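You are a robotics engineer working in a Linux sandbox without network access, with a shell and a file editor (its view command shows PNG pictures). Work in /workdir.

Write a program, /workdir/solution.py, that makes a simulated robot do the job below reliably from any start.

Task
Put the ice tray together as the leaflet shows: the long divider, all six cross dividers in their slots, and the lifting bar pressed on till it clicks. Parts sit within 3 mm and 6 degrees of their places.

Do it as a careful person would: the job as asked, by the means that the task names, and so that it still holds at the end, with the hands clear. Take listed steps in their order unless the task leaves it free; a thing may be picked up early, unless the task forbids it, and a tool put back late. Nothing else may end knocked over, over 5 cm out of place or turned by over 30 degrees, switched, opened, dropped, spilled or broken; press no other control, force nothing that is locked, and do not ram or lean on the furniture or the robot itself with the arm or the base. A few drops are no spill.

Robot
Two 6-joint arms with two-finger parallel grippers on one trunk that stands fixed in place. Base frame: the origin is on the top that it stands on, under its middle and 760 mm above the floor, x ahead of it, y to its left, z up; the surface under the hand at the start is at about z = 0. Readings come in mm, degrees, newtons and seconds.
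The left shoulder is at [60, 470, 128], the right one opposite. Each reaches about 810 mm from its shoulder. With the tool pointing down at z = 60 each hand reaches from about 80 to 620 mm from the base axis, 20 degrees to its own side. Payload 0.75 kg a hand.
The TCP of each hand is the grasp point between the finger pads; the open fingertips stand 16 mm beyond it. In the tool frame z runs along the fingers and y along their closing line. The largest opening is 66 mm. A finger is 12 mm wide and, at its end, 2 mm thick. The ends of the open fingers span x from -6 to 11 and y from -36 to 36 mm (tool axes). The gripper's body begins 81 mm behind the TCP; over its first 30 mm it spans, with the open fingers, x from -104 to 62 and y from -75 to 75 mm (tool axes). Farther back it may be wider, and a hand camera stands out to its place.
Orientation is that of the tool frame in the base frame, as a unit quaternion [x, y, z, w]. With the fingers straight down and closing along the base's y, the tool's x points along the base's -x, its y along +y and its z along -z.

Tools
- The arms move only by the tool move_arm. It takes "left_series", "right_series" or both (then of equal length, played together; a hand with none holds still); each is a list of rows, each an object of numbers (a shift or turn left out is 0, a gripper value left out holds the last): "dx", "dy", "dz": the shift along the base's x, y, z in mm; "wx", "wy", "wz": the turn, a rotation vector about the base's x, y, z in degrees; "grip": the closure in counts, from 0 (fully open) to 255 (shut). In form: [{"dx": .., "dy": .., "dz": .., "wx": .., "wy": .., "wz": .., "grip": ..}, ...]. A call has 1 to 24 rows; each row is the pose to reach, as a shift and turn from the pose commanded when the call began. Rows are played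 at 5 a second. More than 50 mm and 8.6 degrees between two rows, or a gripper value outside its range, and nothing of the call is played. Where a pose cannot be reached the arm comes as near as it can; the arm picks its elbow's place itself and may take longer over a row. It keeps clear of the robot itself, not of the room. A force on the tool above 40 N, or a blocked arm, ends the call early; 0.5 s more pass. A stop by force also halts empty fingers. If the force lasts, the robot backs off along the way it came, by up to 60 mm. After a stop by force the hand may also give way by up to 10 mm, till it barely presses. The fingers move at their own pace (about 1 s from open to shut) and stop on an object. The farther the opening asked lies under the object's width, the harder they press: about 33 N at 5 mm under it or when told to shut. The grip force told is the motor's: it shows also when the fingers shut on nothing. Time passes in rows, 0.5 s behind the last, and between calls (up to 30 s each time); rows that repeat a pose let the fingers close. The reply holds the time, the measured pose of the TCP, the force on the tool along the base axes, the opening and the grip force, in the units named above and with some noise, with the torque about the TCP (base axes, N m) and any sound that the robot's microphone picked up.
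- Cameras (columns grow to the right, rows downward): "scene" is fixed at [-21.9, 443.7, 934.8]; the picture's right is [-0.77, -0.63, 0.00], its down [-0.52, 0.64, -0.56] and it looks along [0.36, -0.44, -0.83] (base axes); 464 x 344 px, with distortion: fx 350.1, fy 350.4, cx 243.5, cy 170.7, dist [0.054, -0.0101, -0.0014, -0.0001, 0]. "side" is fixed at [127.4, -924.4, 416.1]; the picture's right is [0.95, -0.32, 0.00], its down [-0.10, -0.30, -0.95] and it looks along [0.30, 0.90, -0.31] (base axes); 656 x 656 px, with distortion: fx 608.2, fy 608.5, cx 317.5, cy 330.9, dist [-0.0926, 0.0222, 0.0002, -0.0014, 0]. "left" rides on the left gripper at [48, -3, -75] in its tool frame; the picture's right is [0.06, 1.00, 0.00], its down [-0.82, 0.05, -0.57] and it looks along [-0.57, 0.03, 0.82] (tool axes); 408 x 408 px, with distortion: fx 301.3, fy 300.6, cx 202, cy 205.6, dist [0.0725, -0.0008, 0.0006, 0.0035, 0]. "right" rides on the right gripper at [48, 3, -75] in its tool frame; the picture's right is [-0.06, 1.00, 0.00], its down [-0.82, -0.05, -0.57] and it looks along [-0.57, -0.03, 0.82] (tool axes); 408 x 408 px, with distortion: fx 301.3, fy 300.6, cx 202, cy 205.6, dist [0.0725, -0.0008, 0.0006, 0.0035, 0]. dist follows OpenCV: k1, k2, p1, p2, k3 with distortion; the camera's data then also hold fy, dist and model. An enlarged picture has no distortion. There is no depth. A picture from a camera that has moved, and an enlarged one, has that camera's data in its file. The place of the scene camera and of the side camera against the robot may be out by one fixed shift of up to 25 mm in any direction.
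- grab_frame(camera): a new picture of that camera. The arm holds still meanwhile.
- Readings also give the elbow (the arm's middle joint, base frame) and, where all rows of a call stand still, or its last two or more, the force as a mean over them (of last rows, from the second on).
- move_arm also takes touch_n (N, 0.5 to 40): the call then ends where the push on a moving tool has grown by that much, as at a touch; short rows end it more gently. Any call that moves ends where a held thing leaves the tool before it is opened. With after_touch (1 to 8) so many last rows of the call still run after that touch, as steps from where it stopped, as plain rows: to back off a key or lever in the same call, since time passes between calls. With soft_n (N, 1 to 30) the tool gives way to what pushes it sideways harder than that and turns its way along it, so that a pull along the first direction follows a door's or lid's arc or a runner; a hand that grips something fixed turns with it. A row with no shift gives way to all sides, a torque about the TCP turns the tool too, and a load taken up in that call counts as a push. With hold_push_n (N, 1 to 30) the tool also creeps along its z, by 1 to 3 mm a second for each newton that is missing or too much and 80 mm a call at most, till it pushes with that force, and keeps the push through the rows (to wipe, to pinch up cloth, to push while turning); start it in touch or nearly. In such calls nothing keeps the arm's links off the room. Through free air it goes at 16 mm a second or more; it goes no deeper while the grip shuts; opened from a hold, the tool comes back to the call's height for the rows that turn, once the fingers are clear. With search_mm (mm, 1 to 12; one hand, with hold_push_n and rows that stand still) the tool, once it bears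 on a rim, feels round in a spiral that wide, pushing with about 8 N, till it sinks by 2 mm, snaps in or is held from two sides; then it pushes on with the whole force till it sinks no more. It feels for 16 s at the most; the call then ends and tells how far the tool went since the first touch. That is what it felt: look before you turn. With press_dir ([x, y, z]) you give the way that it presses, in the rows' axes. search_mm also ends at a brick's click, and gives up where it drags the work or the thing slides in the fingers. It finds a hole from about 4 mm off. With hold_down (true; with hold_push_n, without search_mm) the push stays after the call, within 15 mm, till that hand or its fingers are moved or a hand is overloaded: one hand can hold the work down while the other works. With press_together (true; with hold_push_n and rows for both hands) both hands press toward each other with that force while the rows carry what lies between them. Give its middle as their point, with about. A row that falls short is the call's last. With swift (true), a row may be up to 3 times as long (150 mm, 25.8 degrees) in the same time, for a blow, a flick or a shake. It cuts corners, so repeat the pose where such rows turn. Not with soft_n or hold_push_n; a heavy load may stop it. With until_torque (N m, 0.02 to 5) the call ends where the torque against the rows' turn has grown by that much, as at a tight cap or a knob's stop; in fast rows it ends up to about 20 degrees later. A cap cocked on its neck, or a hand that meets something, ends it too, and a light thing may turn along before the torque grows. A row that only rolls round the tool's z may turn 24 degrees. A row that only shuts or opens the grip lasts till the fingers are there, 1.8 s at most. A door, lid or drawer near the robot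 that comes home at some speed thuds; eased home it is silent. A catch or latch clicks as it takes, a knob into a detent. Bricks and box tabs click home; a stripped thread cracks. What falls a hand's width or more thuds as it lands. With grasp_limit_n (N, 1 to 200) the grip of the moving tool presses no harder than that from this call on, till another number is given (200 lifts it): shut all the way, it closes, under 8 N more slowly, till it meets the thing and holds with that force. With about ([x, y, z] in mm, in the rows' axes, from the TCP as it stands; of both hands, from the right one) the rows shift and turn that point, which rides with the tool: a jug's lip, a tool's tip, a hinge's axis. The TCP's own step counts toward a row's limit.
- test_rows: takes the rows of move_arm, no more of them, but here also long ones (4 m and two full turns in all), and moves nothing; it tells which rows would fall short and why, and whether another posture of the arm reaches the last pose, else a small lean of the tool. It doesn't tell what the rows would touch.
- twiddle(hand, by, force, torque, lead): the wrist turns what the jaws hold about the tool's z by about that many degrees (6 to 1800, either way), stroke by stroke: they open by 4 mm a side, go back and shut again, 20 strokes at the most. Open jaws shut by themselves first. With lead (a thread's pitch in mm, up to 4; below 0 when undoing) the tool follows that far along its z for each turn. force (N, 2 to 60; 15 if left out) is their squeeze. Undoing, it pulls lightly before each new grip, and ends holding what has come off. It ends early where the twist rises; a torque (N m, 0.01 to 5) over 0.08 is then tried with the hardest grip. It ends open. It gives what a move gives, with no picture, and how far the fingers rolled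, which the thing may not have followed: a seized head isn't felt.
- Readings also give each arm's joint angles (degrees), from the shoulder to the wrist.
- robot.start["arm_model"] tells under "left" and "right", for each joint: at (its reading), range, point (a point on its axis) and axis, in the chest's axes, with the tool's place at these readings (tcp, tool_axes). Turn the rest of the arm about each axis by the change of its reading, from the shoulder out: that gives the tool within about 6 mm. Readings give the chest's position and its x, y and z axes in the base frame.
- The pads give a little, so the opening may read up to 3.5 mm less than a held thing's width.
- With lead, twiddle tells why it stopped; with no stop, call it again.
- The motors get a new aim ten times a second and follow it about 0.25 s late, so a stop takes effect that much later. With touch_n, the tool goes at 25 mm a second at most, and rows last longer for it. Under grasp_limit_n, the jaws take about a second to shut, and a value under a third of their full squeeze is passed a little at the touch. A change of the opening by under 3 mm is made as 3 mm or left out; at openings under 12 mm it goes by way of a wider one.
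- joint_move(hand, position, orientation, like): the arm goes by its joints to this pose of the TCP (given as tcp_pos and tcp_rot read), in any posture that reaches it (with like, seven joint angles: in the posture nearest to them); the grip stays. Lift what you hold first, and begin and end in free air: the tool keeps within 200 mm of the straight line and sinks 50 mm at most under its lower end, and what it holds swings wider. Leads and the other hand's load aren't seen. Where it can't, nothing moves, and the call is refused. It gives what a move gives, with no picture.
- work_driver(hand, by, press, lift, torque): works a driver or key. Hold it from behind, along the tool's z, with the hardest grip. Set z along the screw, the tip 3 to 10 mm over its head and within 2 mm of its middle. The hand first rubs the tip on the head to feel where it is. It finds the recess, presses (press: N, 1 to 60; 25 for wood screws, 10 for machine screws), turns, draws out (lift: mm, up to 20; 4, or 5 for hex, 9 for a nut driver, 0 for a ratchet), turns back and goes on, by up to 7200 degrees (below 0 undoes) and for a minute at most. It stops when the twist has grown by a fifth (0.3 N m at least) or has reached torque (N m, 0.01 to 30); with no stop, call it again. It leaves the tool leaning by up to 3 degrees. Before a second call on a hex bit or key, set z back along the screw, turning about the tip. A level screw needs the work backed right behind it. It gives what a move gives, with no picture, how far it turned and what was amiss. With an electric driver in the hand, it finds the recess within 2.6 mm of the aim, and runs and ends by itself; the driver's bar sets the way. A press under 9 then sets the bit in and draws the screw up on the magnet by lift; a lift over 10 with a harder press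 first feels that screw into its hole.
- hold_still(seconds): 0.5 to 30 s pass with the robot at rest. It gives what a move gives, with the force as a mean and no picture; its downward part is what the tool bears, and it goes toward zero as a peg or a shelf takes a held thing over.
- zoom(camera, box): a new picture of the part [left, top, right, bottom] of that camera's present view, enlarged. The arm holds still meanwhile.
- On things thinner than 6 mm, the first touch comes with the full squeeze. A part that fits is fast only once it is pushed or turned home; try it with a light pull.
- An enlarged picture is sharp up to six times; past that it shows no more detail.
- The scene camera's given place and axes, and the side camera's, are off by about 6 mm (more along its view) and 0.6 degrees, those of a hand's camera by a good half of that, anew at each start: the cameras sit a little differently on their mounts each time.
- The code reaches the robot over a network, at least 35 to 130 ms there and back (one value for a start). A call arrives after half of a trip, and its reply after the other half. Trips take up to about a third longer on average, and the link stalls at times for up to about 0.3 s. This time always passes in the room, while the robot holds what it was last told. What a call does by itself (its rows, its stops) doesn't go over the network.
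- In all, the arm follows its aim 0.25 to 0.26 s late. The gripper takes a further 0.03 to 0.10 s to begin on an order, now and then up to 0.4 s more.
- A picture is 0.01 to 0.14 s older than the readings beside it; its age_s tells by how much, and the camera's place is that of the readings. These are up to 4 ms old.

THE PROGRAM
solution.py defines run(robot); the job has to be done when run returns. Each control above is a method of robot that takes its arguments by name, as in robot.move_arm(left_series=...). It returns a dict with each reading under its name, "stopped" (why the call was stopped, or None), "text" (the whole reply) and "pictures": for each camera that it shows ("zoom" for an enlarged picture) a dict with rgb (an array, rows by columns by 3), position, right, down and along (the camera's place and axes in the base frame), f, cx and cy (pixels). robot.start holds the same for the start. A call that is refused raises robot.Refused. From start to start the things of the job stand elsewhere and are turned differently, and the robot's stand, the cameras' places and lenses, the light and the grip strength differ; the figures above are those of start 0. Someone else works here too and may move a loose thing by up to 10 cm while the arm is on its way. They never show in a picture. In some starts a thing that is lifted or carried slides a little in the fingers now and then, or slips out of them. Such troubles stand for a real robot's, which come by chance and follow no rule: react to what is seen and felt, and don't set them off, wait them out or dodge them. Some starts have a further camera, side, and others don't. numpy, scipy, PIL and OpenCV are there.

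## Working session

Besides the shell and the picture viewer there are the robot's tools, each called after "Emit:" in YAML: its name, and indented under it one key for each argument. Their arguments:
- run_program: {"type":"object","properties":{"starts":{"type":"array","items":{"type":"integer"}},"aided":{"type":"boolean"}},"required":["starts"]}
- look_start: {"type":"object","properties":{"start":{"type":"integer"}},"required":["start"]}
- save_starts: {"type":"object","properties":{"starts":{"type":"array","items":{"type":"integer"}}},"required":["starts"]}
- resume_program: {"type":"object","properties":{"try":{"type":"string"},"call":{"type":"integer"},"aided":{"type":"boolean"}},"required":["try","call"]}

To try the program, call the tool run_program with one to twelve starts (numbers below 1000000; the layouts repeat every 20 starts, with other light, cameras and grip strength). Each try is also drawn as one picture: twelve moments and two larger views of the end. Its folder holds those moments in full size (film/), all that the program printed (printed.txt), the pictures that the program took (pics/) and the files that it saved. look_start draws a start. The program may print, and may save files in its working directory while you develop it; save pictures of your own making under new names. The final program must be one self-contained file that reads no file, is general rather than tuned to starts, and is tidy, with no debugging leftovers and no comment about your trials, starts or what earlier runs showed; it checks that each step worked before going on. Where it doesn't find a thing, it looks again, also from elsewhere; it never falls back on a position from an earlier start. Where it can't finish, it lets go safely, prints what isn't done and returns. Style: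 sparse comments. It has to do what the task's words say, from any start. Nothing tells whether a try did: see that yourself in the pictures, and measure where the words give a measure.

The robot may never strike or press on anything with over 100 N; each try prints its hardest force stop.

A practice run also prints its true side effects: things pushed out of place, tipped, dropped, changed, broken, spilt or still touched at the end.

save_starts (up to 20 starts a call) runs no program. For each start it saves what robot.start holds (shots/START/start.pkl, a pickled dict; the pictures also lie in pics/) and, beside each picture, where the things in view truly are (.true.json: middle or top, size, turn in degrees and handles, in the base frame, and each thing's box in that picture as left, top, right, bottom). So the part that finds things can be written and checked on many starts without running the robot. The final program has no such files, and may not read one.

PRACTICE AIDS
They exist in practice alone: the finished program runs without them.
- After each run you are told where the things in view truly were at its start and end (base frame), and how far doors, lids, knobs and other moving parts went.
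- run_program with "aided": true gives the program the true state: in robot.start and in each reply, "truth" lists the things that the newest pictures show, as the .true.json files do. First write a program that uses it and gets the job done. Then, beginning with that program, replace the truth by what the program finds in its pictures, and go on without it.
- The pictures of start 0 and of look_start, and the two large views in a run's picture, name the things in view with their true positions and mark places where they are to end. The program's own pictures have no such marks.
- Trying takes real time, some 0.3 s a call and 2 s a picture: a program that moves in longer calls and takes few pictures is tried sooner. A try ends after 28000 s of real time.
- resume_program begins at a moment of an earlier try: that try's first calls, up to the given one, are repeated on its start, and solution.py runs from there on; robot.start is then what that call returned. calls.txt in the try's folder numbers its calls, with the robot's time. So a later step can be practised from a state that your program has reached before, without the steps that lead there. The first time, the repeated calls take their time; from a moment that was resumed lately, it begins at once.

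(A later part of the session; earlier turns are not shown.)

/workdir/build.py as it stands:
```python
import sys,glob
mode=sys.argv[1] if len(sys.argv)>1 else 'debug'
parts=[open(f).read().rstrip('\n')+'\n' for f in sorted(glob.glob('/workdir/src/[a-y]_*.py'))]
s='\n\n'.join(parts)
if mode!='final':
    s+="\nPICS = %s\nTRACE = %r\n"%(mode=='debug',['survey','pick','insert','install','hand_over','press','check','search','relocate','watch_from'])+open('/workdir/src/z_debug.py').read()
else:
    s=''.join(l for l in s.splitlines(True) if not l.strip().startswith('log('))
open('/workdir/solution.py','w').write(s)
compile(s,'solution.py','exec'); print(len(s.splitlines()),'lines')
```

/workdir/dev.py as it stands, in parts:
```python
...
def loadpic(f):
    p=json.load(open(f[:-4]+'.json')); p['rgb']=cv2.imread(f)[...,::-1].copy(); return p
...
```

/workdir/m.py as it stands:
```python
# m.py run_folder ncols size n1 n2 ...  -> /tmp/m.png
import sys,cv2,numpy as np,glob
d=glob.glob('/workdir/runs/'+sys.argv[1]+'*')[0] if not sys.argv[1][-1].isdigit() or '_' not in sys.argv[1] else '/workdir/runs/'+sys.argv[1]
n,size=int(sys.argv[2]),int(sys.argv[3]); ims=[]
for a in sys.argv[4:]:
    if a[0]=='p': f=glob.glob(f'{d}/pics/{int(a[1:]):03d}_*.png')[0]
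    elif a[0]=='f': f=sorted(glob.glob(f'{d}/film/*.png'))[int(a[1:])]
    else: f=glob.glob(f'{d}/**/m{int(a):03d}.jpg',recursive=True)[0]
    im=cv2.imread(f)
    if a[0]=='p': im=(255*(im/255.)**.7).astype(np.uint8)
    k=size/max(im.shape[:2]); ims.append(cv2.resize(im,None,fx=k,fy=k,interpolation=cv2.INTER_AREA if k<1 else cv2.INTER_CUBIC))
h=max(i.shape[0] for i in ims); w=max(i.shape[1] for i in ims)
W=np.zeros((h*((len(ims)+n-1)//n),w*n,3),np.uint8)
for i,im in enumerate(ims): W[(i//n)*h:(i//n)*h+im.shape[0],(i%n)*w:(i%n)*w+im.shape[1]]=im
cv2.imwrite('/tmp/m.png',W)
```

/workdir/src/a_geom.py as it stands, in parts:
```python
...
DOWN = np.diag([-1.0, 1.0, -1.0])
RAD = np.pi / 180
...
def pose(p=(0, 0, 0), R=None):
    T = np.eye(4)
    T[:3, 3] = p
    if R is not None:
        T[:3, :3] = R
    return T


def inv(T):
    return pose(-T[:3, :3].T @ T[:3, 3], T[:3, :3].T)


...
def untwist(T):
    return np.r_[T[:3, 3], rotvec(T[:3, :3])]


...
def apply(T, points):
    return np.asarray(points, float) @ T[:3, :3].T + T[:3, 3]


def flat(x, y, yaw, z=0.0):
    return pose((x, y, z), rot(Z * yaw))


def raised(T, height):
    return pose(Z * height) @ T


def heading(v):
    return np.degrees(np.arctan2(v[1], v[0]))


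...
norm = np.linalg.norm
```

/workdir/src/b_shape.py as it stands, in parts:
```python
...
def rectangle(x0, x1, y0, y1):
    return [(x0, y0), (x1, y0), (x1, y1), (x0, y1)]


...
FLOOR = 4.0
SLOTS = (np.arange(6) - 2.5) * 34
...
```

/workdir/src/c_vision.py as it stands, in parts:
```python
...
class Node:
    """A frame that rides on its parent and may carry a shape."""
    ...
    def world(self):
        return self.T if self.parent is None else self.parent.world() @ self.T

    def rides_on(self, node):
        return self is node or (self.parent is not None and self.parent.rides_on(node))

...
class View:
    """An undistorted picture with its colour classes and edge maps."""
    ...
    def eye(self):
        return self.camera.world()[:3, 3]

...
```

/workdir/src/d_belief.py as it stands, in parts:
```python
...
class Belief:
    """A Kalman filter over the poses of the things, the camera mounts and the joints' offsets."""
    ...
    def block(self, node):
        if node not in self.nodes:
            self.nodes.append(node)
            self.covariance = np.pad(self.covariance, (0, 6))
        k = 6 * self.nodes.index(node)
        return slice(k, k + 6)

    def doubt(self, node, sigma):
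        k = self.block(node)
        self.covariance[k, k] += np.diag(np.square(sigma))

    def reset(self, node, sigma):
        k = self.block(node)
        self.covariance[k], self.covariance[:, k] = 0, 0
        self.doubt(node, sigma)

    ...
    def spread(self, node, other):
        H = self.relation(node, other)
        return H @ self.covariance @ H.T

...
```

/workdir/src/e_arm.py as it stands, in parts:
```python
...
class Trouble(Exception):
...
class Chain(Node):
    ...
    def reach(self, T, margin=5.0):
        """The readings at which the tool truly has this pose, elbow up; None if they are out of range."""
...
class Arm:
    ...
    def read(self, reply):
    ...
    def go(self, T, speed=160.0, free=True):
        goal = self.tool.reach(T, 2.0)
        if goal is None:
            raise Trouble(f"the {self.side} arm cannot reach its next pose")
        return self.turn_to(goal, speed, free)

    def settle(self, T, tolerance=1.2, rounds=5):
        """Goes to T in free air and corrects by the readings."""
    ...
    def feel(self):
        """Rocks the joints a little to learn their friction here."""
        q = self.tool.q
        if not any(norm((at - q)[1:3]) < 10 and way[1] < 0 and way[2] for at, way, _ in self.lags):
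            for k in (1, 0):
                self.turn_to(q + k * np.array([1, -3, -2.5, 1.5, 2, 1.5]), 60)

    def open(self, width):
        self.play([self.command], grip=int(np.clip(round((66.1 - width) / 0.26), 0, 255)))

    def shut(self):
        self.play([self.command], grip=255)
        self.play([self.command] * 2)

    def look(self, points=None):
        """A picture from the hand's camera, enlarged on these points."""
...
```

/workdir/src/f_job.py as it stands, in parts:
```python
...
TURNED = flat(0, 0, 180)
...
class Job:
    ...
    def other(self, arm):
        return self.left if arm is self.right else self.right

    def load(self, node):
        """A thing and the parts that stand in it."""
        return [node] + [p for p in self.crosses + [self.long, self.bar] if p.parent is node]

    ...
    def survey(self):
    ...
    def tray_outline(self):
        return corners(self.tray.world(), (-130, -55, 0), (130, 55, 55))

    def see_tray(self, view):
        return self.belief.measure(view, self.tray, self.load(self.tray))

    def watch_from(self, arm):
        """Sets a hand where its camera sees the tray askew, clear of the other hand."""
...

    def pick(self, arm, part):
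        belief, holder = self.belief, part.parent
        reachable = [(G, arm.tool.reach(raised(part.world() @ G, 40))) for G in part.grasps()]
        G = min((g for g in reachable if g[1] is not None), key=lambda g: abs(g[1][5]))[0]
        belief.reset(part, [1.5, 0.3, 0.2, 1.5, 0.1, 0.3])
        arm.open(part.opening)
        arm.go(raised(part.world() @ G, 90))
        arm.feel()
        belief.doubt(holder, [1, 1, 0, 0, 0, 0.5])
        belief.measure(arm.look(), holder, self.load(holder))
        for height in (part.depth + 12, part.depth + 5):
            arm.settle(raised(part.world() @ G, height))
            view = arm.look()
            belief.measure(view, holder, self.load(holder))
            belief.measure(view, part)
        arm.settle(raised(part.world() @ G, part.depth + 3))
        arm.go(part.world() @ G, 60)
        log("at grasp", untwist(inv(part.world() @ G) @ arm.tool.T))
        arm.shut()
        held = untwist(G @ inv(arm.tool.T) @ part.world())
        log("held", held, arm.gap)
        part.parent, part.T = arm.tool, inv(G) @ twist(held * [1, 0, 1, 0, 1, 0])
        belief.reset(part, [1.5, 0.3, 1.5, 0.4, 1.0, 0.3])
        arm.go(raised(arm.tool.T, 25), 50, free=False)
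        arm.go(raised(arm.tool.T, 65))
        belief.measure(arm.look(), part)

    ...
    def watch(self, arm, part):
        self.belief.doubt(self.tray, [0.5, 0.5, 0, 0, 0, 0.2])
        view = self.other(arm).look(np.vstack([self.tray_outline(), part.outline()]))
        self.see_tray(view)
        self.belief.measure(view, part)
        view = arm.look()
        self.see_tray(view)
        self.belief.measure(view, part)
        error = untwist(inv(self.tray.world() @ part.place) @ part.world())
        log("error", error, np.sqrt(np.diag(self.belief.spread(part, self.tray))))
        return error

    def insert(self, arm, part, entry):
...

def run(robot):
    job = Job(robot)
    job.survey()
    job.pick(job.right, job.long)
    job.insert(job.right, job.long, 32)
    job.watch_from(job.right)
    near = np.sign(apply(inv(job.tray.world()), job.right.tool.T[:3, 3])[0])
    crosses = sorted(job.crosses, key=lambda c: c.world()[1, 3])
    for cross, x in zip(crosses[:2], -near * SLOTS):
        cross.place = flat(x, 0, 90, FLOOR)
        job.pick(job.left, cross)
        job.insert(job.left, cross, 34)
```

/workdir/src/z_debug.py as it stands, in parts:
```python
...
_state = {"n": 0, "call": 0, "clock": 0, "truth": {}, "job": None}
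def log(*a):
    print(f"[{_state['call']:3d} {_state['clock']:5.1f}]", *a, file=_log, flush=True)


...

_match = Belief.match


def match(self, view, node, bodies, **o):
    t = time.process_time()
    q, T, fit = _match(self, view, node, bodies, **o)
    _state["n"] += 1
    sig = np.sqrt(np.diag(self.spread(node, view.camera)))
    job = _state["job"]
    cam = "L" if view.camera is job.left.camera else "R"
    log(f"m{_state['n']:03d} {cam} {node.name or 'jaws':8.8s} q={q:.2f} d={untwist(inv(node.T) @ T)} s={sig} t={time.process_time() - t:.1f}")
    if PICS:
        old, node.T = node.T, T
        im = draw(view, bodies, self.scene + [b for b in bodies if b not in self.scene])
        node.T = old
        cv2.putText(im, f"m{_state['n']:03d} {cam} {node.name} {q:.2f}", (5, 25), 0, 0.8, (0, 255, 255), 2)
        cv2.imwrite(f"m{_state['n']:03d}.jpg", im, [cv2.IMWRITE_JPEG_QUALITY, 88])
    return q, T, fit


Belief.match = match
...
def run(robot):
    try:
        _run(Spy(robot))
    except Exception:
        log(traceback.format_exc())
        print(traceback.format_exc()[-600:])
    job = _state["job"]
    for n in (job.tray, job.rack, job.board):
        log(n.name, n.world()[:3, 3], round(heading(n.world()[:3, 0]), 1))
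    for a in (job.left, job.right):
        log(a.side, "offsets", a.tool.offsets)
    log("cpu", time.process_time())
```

View /tmp/m.png

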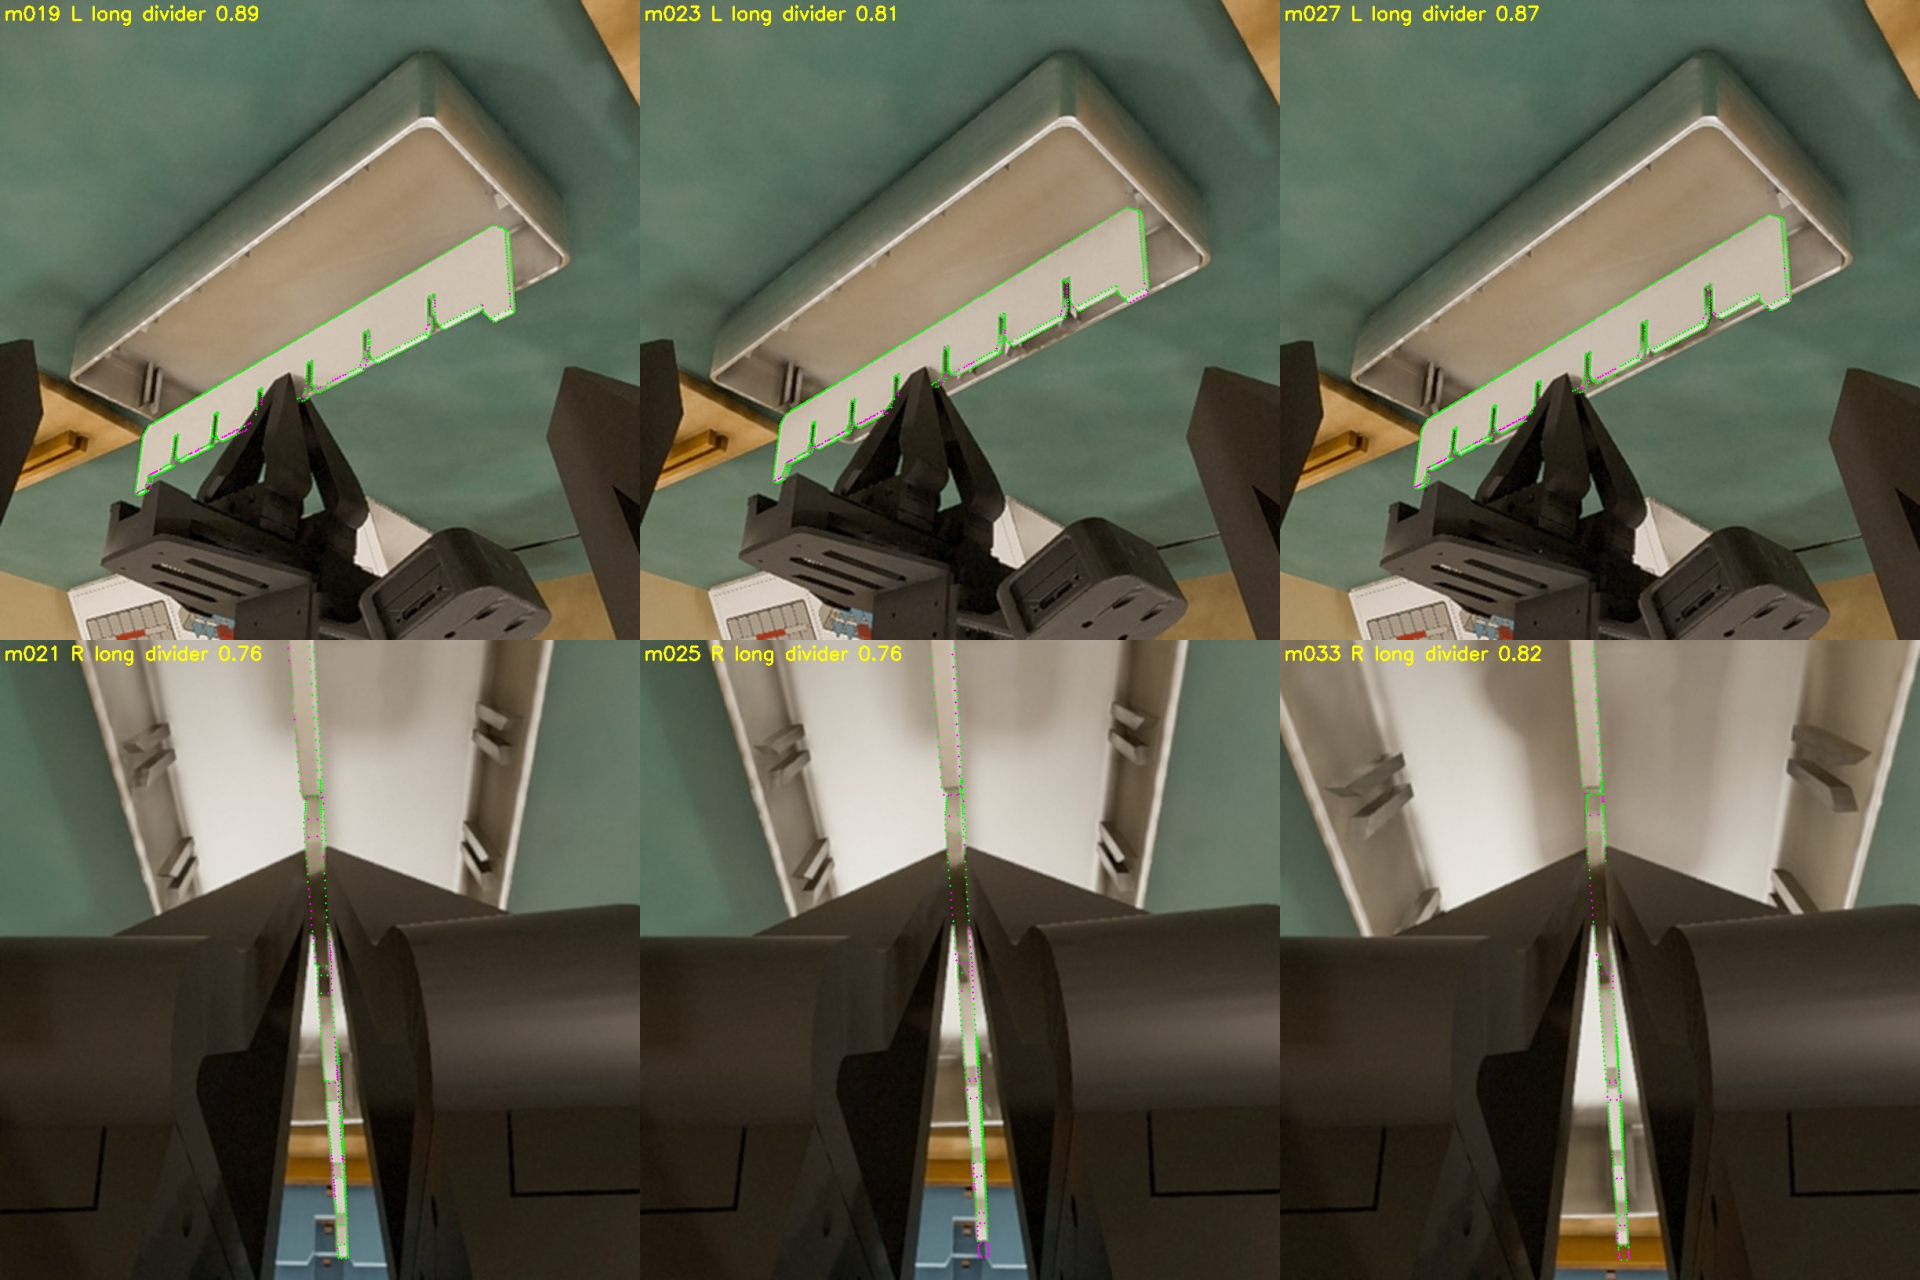

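```bash
cd /workdir; python3 - <<'E'
s=open('src/f_job.py').read()
s=s.replace('''    def pick(self, arm, part):''','''    def workplace(self):
        """The nearest pose to which the tray can be slid so that both hands reach into it with ease."""
        T = self.tray.world()
        now = np.array([T[0, 3], T[1, 3], heading(T[:3, 0])])
        moves = np.mgrid[-200:201:10, -200:201:10, -90:91:6].reshape(3, -1).T
        goals = now + moves[np.argsort(norm(moves * [1, 1, 1.3], axis=1))]
        axis = SLOTS[-1] * np.c_[np.cos(goals[:, 2] * RAD), np.sin(goals[:, 2] * RAD)]
        stretch = np.max([norm(goals[:, :2] + k * axis - arm.tool.points[0, :2], axis=1)
                          for arm, k in ((self.left, 1), (self.left, -1), (self.right, 0))], axis=0)
        if stretch[0] < 555:
            return None
        for goal in goals[(stretch < 535) & (goals[:, 0] > 230)]:
            gaps = [self.clearance(flat(*p)) for p in np.linspace(now, goal, 9)]
            if min(gaps) > min(8, gaps[0] - 1) and gaps[-1] > 15:
                return flat(*goal)
        raise Trouble("no room to bring the tray within reach")

    def clearance(self, T):
        """How far the tray would be from the rack and the board."""
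        ring = np.array(rectangle(-123, 123, -51, 51))
        rim = apply(T, np.c_[np.linspace(ring, np.roll(ring, 1, 0), 10).reshape(-1, 2), np.zeros(40)])
        return min((np.abs(apply(inv(node.world()), rim))[:, :2] - half).max(1).min()
                   for node, half in ((self.rack, (120, 60)), (self.board, (130, 60))))

    def slide_tray(self, goal):
        """Takes the tray by its wall and slides it over the table."""
        start, options = self.tray.world(), []
        for arm in (self.left, self.right):
            for side in (np.eye(4), TURNED):
                for turn in (np.eye(4), TURNED):
                    G = side @ flat(0, 49.5, 0) @ turn @ pose((3.2, 0, 39), DOWN)
                    ends = [arm.tool.reach(raised(T @ G, 60)) for T in (start, goal)]
                    if all(q is not None for q in ends) and abs(ends[0][5] - ends[1][5]) < 150:
                        options.append((max(abs(q[5]) / 10 - q[2] for q in ends), arm, G))
        if not options:
            raise Trouble("the tray is out of reach")
        _, arm, G = min(options, key=lambda o: o[0])
        self.watch_from(self.other(arm))
        arm.open(30)
        arm.go(raised(start @ G, 90))
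        arm.feel()
        for height in (50, 22):
            arm.settle(raised(self.tray.world() @ G, height))
            self.belief.doubt(self.tray, [0.5, 0.5, 0, 0, 0, 0.2])
            self.see_tray(self.other(arm).look(self.tray_outline()))
            self.see_tray(arm.look())
        arm.settle(raised(self.tray.world() @ G, 18))
        arm.go(self.tray.world() @ G, 60)
        arm.shut()
        log("gap", arm.gap)
        held = inv(arm.tool.T) @ self.tray.world()
        arm.go(goal @ G, 70, free=False)
        log("slid", untwist(inv(goal @ G) @ arm.tool.T), arm.force)
        T = arm.tool.T @ held
        arm.open(30)
        arm.go(raised(arm.tool.T, 90), 100, free=False)
        self.tray.T = flat(T[0, 3], T[1, 3], heading(T[:3, 0]))
        self.belief.reset(self.tray, [4, 4, 0.3, 0.05, 0.05, 3])
        self.watch_from(self.other(arm))
        self.see_tray(arm.look())
        self.see_tray(self.other(arm).look(self.tray_outline()))

    def pick(self, arm, part):''')
s=s.replace('''        self.belief.doubt(self.tray, [0.5, 0.5, 0, 0, 0, 0.2])
        view = self.other(arm).look(np.vstack''','''        self.belief.doubt(self.tray, [0.5, 0.5, 0, 0, 0, 0.2])
        self.belief.doubt(part, [1.5, 0.1, 2.5, 0.2, 1.5, 0.1])
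        view = self.other(arm).look(np.vstack''')
s=s[:s.index("def run(robot)")]+'''def run(robot):
    job = Job(robot)
    job.survey()
    goal = job.workplace()
    log("goal", goal[:3, 3], heading(goal[:3, 0]))
    job.slide_tray(goal)
'''
open('src/f_job.py','w').write(s)
E
sed -i "s/'watch_from'\]/'watch_from','slide_tray']/" build.py; python3 build.py
```

```text
1185 lines
```

Emit:
run_program:
  starts: [8,17]

```text
start 8: the program ran to its end; ended at 47 s after 33 calls; force stops 0; side effects: none; picture: runs/013_start8/film.png
truly, at the start (base frame, mm): ice tray middle [338.0, -49.0, 18.0], turned 149.0 degrees; long divider middle [330.0, -324.0, 31.0], turned -93.0 degrees; cross divider middle [302.0, 345.0, 34.0], turned 2.0 degrees; cross divider middle [303.0, 307.0, 34.0], turned 2.0 degrees; cross divider middle [305.0, 269.0, 34.0], turned 2.0 degrees; cross divider middle [307.0, 231.0, 34.0], turned 2.0 degrees; cross divider middle [308.0, 193.0, 34.0], turned 2.0 degrees; cross divider middle [310.0, 155.0, 34.0], turned 2.0 degrees; lifting bar middle [270.0, -320.0, 34.0], turned -93.0 degrees; divider rack middle [306.0, 250.0, 11.0], turned -88.0 degrees; drying board middle [300.0, -322.0, 11.0], turned -93.0 degrees; coffee mill crank middle [650.0, -14.0, 237.0], turned to 0.0 degrees (shut 0.0, open 360.0); ice tray leaflet middle [639.0, -283.0, 133.0], turned -96.0 degrees; nutcracker lever middle [667.0, 412.0, 200.0], turned to 100.0 degrees (shut 0.0, open 100.0); crisper box middle [475.0, 556.0, 86.0], turned -90.0 degrees; nutcracker middle [527.0, 412.0, 29.0], turned -90.0 degrees
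truly, at the end (base frame, mm): ice tray middle [294.0, 0.0, 18.0], turned -158.0 degrees; long divider middle [330.0, -324.0, 31.0], turned -93.0 degrees; cross divider middle [302.0, 345.0, 34.0], turned 2.0 degrees; cross divider middle [303.0, 307.0, 34.0], turned 2.0 degrees; cross divider middle [305.0, 269.0, 34.0], turned 2.0 degrees; cross divider middle [307.0, 231.0, 34.0], turned 2.0 degrees; cross divider middle [308.0, 193.0, 34.0], turned 2.0 degrees; cross divider middle [310.0, 155.0, 34.0], turned 2.0 degrees; lifting bar middle [270.0, -320.0, 34.0], turned -93.0 degrees; divider rack middle [306.0, 250.0, 11.0], turned -88.0 degrees; drying board middle [300.0, -322.0, 11.0], turned -93.0 degrees; coffee mill crank middle [650.0, -14.0, 237.0], turned to 0.0 degrees (shut 0.0, open 360.0); nutcracker middle [527.0, 412.0, 29.0], turned -90.0 degrees; nutcracker lever middle [667.0, 412.0, 200.0], turned to 100.0 degrees (shut 0.0, open 100.0); crisper box middle [475.0, 556.0, 86.0], turned -90.0 degrees; ice tray leaflet middle [639.0, -283.0, 133.0], turned -96.0 degrees
truly, parts that move: coffee mill crank turns from 0 (shut) to 360 (open) degrees: 0 at the start, 0 to 0 on the way, 0 at the end; nutcracker lever turns from 0 (shut) to 100 (open) degrees: 100 at the start, 100 to 100 on the way, 100 at the end

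start 17: the program ran to its end; ended at 53 s after 35 calls; force stops 0; side effects: none; picture: runs/013_start17/film.png
truly, at the start (base frame, mm): ice tray middle [341.0, -11.0, 18.0], turned 87.0 degrees; long divider middle [329.0, -310.0, 31.0], turned -88.0 degrees; cross divider middle [308.0, 355.0, 34.0], turned 0.0 degrees; cross divider middle [308.0, 317.0, 34.0], turned 0.0 degrees; cross divider middle [308.0, 279.0, 34.0], turned 0.0 degrees; cross divider middle [308.0, 241.0, 34.0], turned 0.0 degrees; cross divider middle [308.0, 203.0, 34.0], turned 0.0 degrees; cross divider middle [308.0, 165.0, 34.0], turned 0.0 degrees; lifting bar middle [269.0, -312.0, 34.0], turned -88.0 degrees; divider rack middle [308.0, 260.0, 11.0], turned -90.0 degrees; drying board middle [299.0, -311.0, 11.0], turned -88.0 degrees; coffee mill crank middle [650.0, -14.0, 237.0], turned to 0.0 degrees (shut 0.0, open 360.0); nutcracker lever middle [667.0, 412.0, 200.0], turned to 100.0 degrees (shut 0.0, open 100.0); ice tray leaflet middle [624.0, -281.0, 133.0], turned -98.0 degrees
truly, at the end (base frame, mm): ice tray middle [281.0, -7.0, 18.0], turned 29.0 degrees; long divider middle [329.0, -310.0, 31.0], turned -88.0 degrees; cross divider middle [308.0, 355.0, 34.0], turned 0.0 degrees; cross divider middle [308.0, 317.0, 34.0], turned 0.0 degrees; cross divider middle [308.0, 279.0, 34.0], turned 0.0 degrees; cross divider middle [308.0, 241.0, 34.0], turned 0.0 degrees; cross divider middle [308.0, 203.0, 34.0], turned 0.0 degrees; cross divider middle [308.0, 165.0, 34.0], turned 0.0 degrees; lifting bar middle [269.0, -312.0, 34.0], turned -88.0 degrees; divider rack middle [308.0, 260.0, 11.0], turned -90.0 degrees; drying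 board middle [299.0, -311.0, 11.0], turned -88.0 degrees; coffee mill crank middle [650.0, -14.0, 237.0], turned to 0.0 degrees (shut 0.0, open 360.0); ice tray leaflet middle [624.0, -281.0, 133.0], turned -98.0 degrees
truly, parts that move: coffee mill crank turns from 0 (shut) to 360 (open) degrees: 0 at the start, 0 to 0 on the way, 0 at the end; nutcracker lever turns from 0 (shut) to 100 (open) degrees: 100 at the start, 100 to 100 on the way, 100 at the end
```

```bash
cd /workdir; cat runs/013_start*/log.txt | cut -c1-200
```

```text
[  0   0.0] > survey
[  2   0.9] m001 L jaws     q=0.97 d=[-0.2 -1.5  3.8 -0.   0.   0.2] s=[3.  3.  3.  0.4 0.3 0.3] t=0.2
[  4   2.2] m002 R jaws     q=0.97 d=[ 2.  -3.  -7.3  0.6  0.2  0.2] s=[3.  3.  3.  0.4 0.4 0.4] t=0.2
[  7   8.1] m003 R board    q=0.53 d=[ 1.  -1.3 -0.8 -1.9 -1.  -2. ] s=[26.6 24.  10.8  2.7  2.8  4.5] t=0.5
[  7   8.1] m004 R board    q=0.84 d=[-2.9 -0.1  2.5  1.  -0.2 -2.7] s=[26.6 24.  10.8  2.7  2.8  4.5] t=0.2
[  8   8.1] m005 L rack     q=0.78 d=[-1.   0.6  5.6 -2.6  0.9 -2.6] s=[26.5 24.1 12.1  2.6  2.8  4.5] t=1.7
[ 10  14.8] m006 R tray     q=0.88 d=[-4.9  4.1  5.5 -0.7  0.6 -1.6] s=[ 9.3 11.5  4.1  0.6  0.5  3.5] t=0.3
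[ 10  14.8] > watch_from left
[ 12  18.9] m007 L tray     q=0.85 d=[ 5.2  6.6 -1.1 -1.1 -1.   4.6] s=[7.8 9.5 4.3 1.  0.8 1.9] t=0.9
[ 12  18.9] goal [271.5  -7.1   0. ] 26.668173724578512
[ 12  18.9] > slide_tray 
[ 12  18.9] > watch_from right
[ 20  33.9] m008 R tray     q=0.75 d=[ -3.1  -7.1 -10.1   0.3   0.7  -0.7] s=[3.4 3.3 3.9 0.4 0.6 0.5] t=0.9
[ 21  33.9] m009 L tray     q=0.86 d=[-0.5 -1.7 -1.3  0.5  0.3  0. ] s=[2.6 3.  4.1 0.5 0.5 0.4] t=0.4
[ 23  37.0] m010 R tray     q=0.85 d=[ 1.1 -1.1 -1.4  0.   0.3 -0.2] s=[0.7 0.7 0.5 0.1 0.1 0.2] t=0.5
[ 24  37.0] m011 L tray     q=0.87 d=[-0.3 -0.3  1.3  0.1 -0.1  0. ] s=[0.6 0.6 0.7 0.2 0.2 0.2] t=0.4
[ 29  43.9] gap 2.4
[ 30  47.0] slid [ 0.6  1.5  0.4 -0.1 -0.  -1.1] [ 3.4 -3.9  1.1]
[ 32  50.4] > watch_from right
[ 34  52.5] m012 L tray     q=0.91 d=[ 0.  -0.4 -3.   0.4  0.1  0.6] s=[5.3 5.  3.1 0.5 0.3 3. ] t=0.4
[ 35  52.5] m013 R tray     q=0.81 d=[3.6 2.6 3.9 2.2 0.5 1.1] s=[4.1 3.1 4.2 0.3 0.5 0.5] t=0.7
[ 35  52.5] tray [279.  -10.1  -0.1] 30.2
[ 35  52.5] rack [301.2 255.3  -0. ] 89.6
[ 35  52.5] board [ 298.6 -309.2   -0.1] -89.0
[ 35  52.5] left offsets [-0.9  0.1 -0.7  1.7  2.   3.1]
[ 35  52.5] right offsets [-0.1 -0.2  0.2  0.4  0.  -5. ]
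[ 35  52.5] cpu 10.242698625
[  0   0.0] > survey
[  2   0.9] m001 L jaws     q=0.98 d=[ 3.1  4.6 -0.5 -0.4  0.6  0.1] s=[3.  3.  3.  0.4 0.3 0.4] t=0.2
[  4   2.0] m002 R jaws     q=0.95 d=[ 0.3 -3.3 -1.4  0.3 -0.2 -0.2] s=[3.  3.  3.  0.3 0.3 0.4] t=0.2
[  7   7.5] m003 R board    q=0.49 d=[ -4.8  -3.  -14.1   1.3   1.4  -2.2] s=[26.4 24.  11.3  2.7  2.8  4.5] t=0.5
[  7   7.5] m004 R board    q=0.81 d=[-0.3 -1.1  3.8  2.1 -0.  -1.4] s=[26.4 24.  11.3  2.7  2.8  4.5] t=0.2
[  8   7.5] m005 L rack     q=0.81 d=[ 0.5  0.3  7.1 -1.9  1.6 -2.6] s=[26.6 24.5 12.3  2.6  2.9  4.5] t=0.8
[ 10  13.0] m006 R tray     q=0.81 d=[-0.2 -1.9 -1.4 -0.5  0.2  0.6] s=[11.2  9.   3.9  0.6  0.6  3.5] t=0.4
[ 10  13.0] > watch_from left
[ 12  17.3] m007 L tray     q=0.93 d=[-5.7  1.4 -3.7  0.3 -0.4 -1.1] s=[8.8 8.9 4.3 0.9 0.9 2. ] t=0.5
[ 12  17.3] goal [285.   -0.4   0. ] -157.25474716411742
[ 12  17.3] > slide_tray 
[ 12  17.3] > watch_from left
[ 19  29.7] m008 L tray     q=0.89 d=[ 4.5 -0.2 -4.1 -0.2 -0.4 -0.2] s=[0.9 0.8 0.9 0.1 0.1 0.2] t=0.4
[ 20  29.7] m009 R tray     q=0.81 d=[-3.9 -2.4  2.2  0.2 -0.2  0.5] s=[3.5 2.6 3.4 0.5 0.4 0.4] t=0.4
[ 22  32.2] m010 L tray     q=0.93 d=[ 0.5  0.  -0.5 -0.1 -0.  -0.1] s=[0.7 0.6 0.5 0.1 0.1 0.2] t=0.5
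[ 23  32.2] m011 R tray     q=0.86 d=[-0.8  0.   1.2 -0.  -1.1  0. ] s=[0.6 0.5 0.7 0.2 0.2 0.2] t=0.4
[ 27  37.7] gap 2.6
[ 28  40.5] slid [-0.4 -1.7  1.1  0.  -0.   0.5] [-3.  -5.2 -0.8]
[ 30  43.9] > watch_from left
[ 32  46.0] m012 R tray     q=0.88 d=[-3.  -0.  -8.   0.6 -0.2 -0.4] s=[5.4 5.5 3.  0.4 0.5 3. ] t=0.4
[ 33  46.0] m013 L tray     q=0.95 d=[-1.6  0.8  2.9  0.4 -0.1  0.2] s=[4.  3.2 3.5 0.5 0.4 0.5] t=0.5
[ 33  46.0] tray [289.5   1.9  -0.1] -158.3
[ 33  46.0] rack [304.2 248.4   0. ] 92.7
[ 33  46.0] board [ 298.1 -316.6    0. ] -93.2
[ 33  46.0] left offsets [-0.6  0.3 -0.4  0.5  1.7 -0.2]
[ 33  46.0] right offsets [ 0.1 -0.1 -0.6  0.9  1.4  2.7]
[ 33  46.0] cpu 8.308292862
```

```bash
cd /workdir; python3 m.py 013_start17 2 800 8 13
```

```text
(no output)
```

View /tmp/m.png

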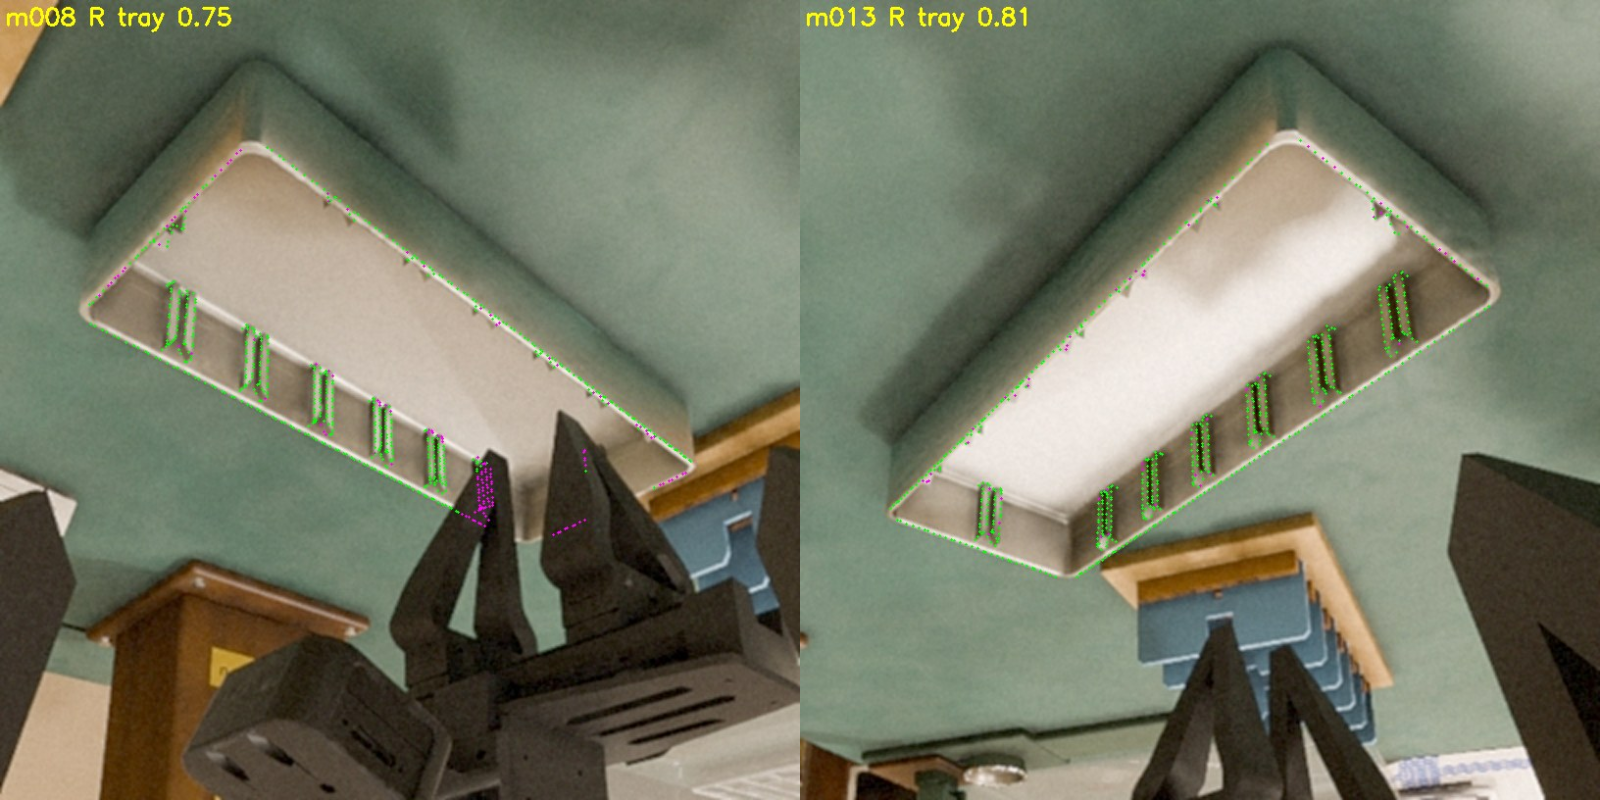

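```bash
cd /workdir; python3 - <<'E'
s=open('src/z_debug.py').read()
s=s.replace('''    q, T, fit = _match(self, view, node, bodies, **o)
    _state["n"] += 1
''','''    q, T, fit = _match(self, view, node, bodies, **o)
    _state["n"] += 1
    scene = self.scene + [b for b in bodies if b not in self.scene]
    _dump.append(dict(n=_state["n"], call=view.call, camera=view.camera.world(), node=node.world(), name=node.name, o=o, q=q,
                      found=node.world() @ inv(node.T) @ T, spread=self.spread(node, view.camera),
                      scene=[(b.shape.kind, b.world(), b.rides_on(node), b in bodies) for b in scene]))
''')
s=s.replace('''_match = Belief.match
''','''_match = Belief.match
_dump = []
_vinit = View.__init__


def vinit(self, *a):
    _vinit(self, *a)
    self.call = _state["call"]


View.__init__ = vinit
for _n in ("tray", "long", "cross", "bar", "rack", "board", "finger", "palm"):
    def _wrap(f, n):
        def g(*a):
            shape = f(*a)
            shape.kind = (n, a)
            return shape
        return g
    globals()[_n + "_shape"] = _wrap(globals()[_n + "_shape"], _n)
''')
s=s.replace('''    log("cpu", time.process_time())''','''    log("cpu", time.process_time())
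    pickle.dump(_dump, open("dump.pkl", "wb"))''')
open('src/z_debug.py','w').write(s)
s=open('src/f_job.py').read()
s=s[:s.index("def run(robot)")]+'''def run(robot):
    job = Job(robot)
    job.survey()
    goal = job.workplace()
    if goal is not None:
        job.slide_tray(goal)
    job.watch_from(job.left)
    job.pick(job.right, job.long)
    job.insert(job.right, job.long, 32)
    job.watch_from(job.right)
    near = np.sign(apply(inv(job.tray.world()), job.right.tool.T[:3, 3])[0])
    crosses = sorted(job.crosses, key=lambda c: c.world()[1, 3])
    for cross, x in zip(crosses, -near * SLOTS):
        cross.place = flat(x, 0, 90, FLOOR)
        job.pick(job.left, cross)
        job.insert(job.left, cross, 34)
'''
open('src/f_job.py','w').write(s)
E
cat >> dev.py <<'E'
_shapes={}
def shape_of(kind):
    if kind not in _shapes: _shapes[kind]=globals()[kind[0]+'_shape'](*kind[1])
    return _shapes[kind]
def replay(folder,d):
    """-> belief, view, node, bodies"""
    view=View(loadpic(f"{folder}/pics/{d['call']:03d}_zoom.png"),Node(d['camera']))
    node=Node(d['node'],name=d['name']); b=Belief(); bodies=[]
    for kind,T,rides,own in d['scene']:
        n=Node(inv(d['node'])@T,node,shape_of(kind)) if rides else Node(T,None,shape_of(kind))
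        b.scene.append(n)
        if own: bodies.append(n)
    k=b.block(node); b.covariance[k,k]=d['spread']
    return b,view,node,bodies
def dump(folder): return pickle.load(open(folder+'/dump.pkl','rb'))
E
python3 build.py
```

```text
1218 lines
```

Emit:
run_program:
  starts: [17,4]

```text
start 17: the program ran to its end; ended at 418 s after 278 calls; force stops 0; side effects: none; picture: runs/014_start17/film.png
truly, at the start (base frame, mm): ice tray middle [341.0, -11.0, 18.0], turned 87.0 degrees; long divider middle [329.0, -310.0, 31.0], turned -88.0 degrees; cross divider middle [308.0, 355.0, 34.0], turned 0.0 degrees; cross divider middle [308.0, 317.0, 34.0], turned 0.0 degrees; cross divider middle [308.0, 279.0, 34.0], turned 0.0 degrees; cross divider middle [308.0, 241.0, 34.0], turned 0.0 degrees; cross divider middle [308.0, 203.0, 34.0], turned 0.0 degrees; cross divider middle [308.0, 165.0, 34.0], turned 0.0 degrees; lifting bar middle [269.0, -312.0, 34.0], turned -88.0 degrees; divider rack middle [308.0, 260.0, 11.0], turned -90.0 degrees; drying board middle [299.0, -311.0, 11.0], turned -88.0 degrees; coffee mill crank middle [650.0, -14.0, 237.0], turned to 0.0 degrees (shut 0.0, open 360.0); nutcracker lever middle [667.0, 412.0, 200.0], turned to 100.0 degrees (shut 0.0, open 100.0); ice tray leaflet middle [624.0, -281.0, 133.0], turned -98.0 degrees
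truly, at the end (base frame, mm): ice tray middle [292.0, -8.0, 18.0], turned 28.0 degrees; long divider middle [292.0, -8.0, 25.0], turned -152.0 degrees; cross divider middle [368.0, 31.0, 28.0], turned -62.0 degrees; cross divider middle [338.0, 16.0, 28.0], turned -62.0 degrees; cross divider middle [307.0, 0.0, 28.0], turned -62.0 degrees; cross divider middle [277.0, -16.0, 28.0], turned -63.0 degrees; cross divider middle [247.0, -31.0, 28.0], turned -62.0 degrees; cross divider middle [217.0, -47.0, 28.0], turned -62.0 degrees; lifting bar middle [270.0, -311.0, 34.0], turned -88.0 degrees; divider rack middle [308.0, 258.0, 11.0], turned -90.0 degrees; drying board middle [300.0, -311.0, 11.0], turned -88.0 degrees; coffee mill crank middle [650.0, -14.0, 237.0], turned to 0.0 degrees (shut 0.0, open 360.0); ice tray leaflet middle [624.0, -281.0, 133.0], turned -98.0 degrees; nutcracker middle [527.0, 412.0, 29.0], turned -90.0 degrees
truly, parts that move: coffee mill crank turns from 0 (shut) to 360 (open) degrees: 0 at the start, 0 to 0 on the way, 0 at the end; nutcracker lever turns from 0 (shut) to 100 (open) degrees: 100 at the start, 100 to 100 on the way, 100 at the end

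start 4: the program ran to its end; ended at 404 s after 284 calls; force stops 0; side effects: none; picture: runs/014_start4/film.png
truly, at the start (base frame, mm): ice tray middle [331.0, -7.0, 18.0], turned -59.0 degrees; long divider middle [331.0, -294.0, 31.0], turned -89.0 degrees; cross divider middle [308.0, 355.0, 34.0], turned 0.0 degrees; cross divider middle [308.0, 317.0, 34.0], turned 0.0 degrees; cross divider middle [308.0, 279.0, 34.0], turned 0.0 degrees; cross divider middle [308.0, 241.0, 34.0], turned 0.0 degrees; cross divider middle [308.0, 203.0, 34.0], turned 0.0 degrees; cross divider middle [308.0, 165.0, 34.0], turned 0.0 degrees; lifting bar middle [271.0, -295.0, 34.0], turned -89.0 degrees; divider rack middle [308.0, 260.0, 11.0], turned -90.0 degrees; coffee mill crank middle [650.0, -14.0, 237.0], turned to 0.0 degrees (shut 0.0, open 360.0); drying board middle [301.0, -294.0, 11.0], turned -89.0 degrees; ice tray leaflet middle [634.0, -233.0, 133.0], turned -97.0 degrees; nutcracker lever middle [667.0, 412.0, 200.0], turned to 100.0 degrees (shut 0.0, open 100.0); crisper box middle [475.0, 556.0, 86.0], turned -90.0 degrees; nutcracker middle [527.0, 412.0, 29.0], turned -90.0 degrees
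truly, at the end (base frame, mm): ice tray middle [261.0, 13.0, 18.0], turned 0.0 degrees; long divider middle [261.0, 12.0, 25.0], turned 0.0 degrees; cross divider middle [346.0, 13.0, 28.0], turned -90.0 degrees; cross divider middle [312.0, 12.0, 28.0], turned -90.0 degrees; cross divider middle [278.0, 13.0, 28.0], turned -90.0 degrees; cross divider middle [245.0, 12.0, 28.0], turned -90.0 degrees; cross divider middle [211.0, 12.0, 28.0], turned -90.0 degrees; cross divider middle [176.0, 12.0, 28.0], turned -90.0 degrees; lifting bar middle [269.0, -295.0, 34.0], turned -89.0 degrees; divider rack middle [305.0, 269.0, 11.0], turned -92.0 degrees; coffee mill crank middle [650.0, -14.0, 237.0], turned to 0.0 degrees (shut 0.0, open 360.0); drying board middle [299.0, -294.0, 11.0], turned -89.0 degrees; ice tray leaflet middle [634.0, -233.0, 133.0], turned -97.0 degrees
truly, parts that move: coffee mill crank turns from 0 (shut) to 360 (open) degrees: 0 at the start, 0 to 0 on the way, 0 at the end; nutcracker lever turns from 0 (shut) to 100 (open) degrees: 100 at the start, 100 to 100 on the way, 100 at the end
```

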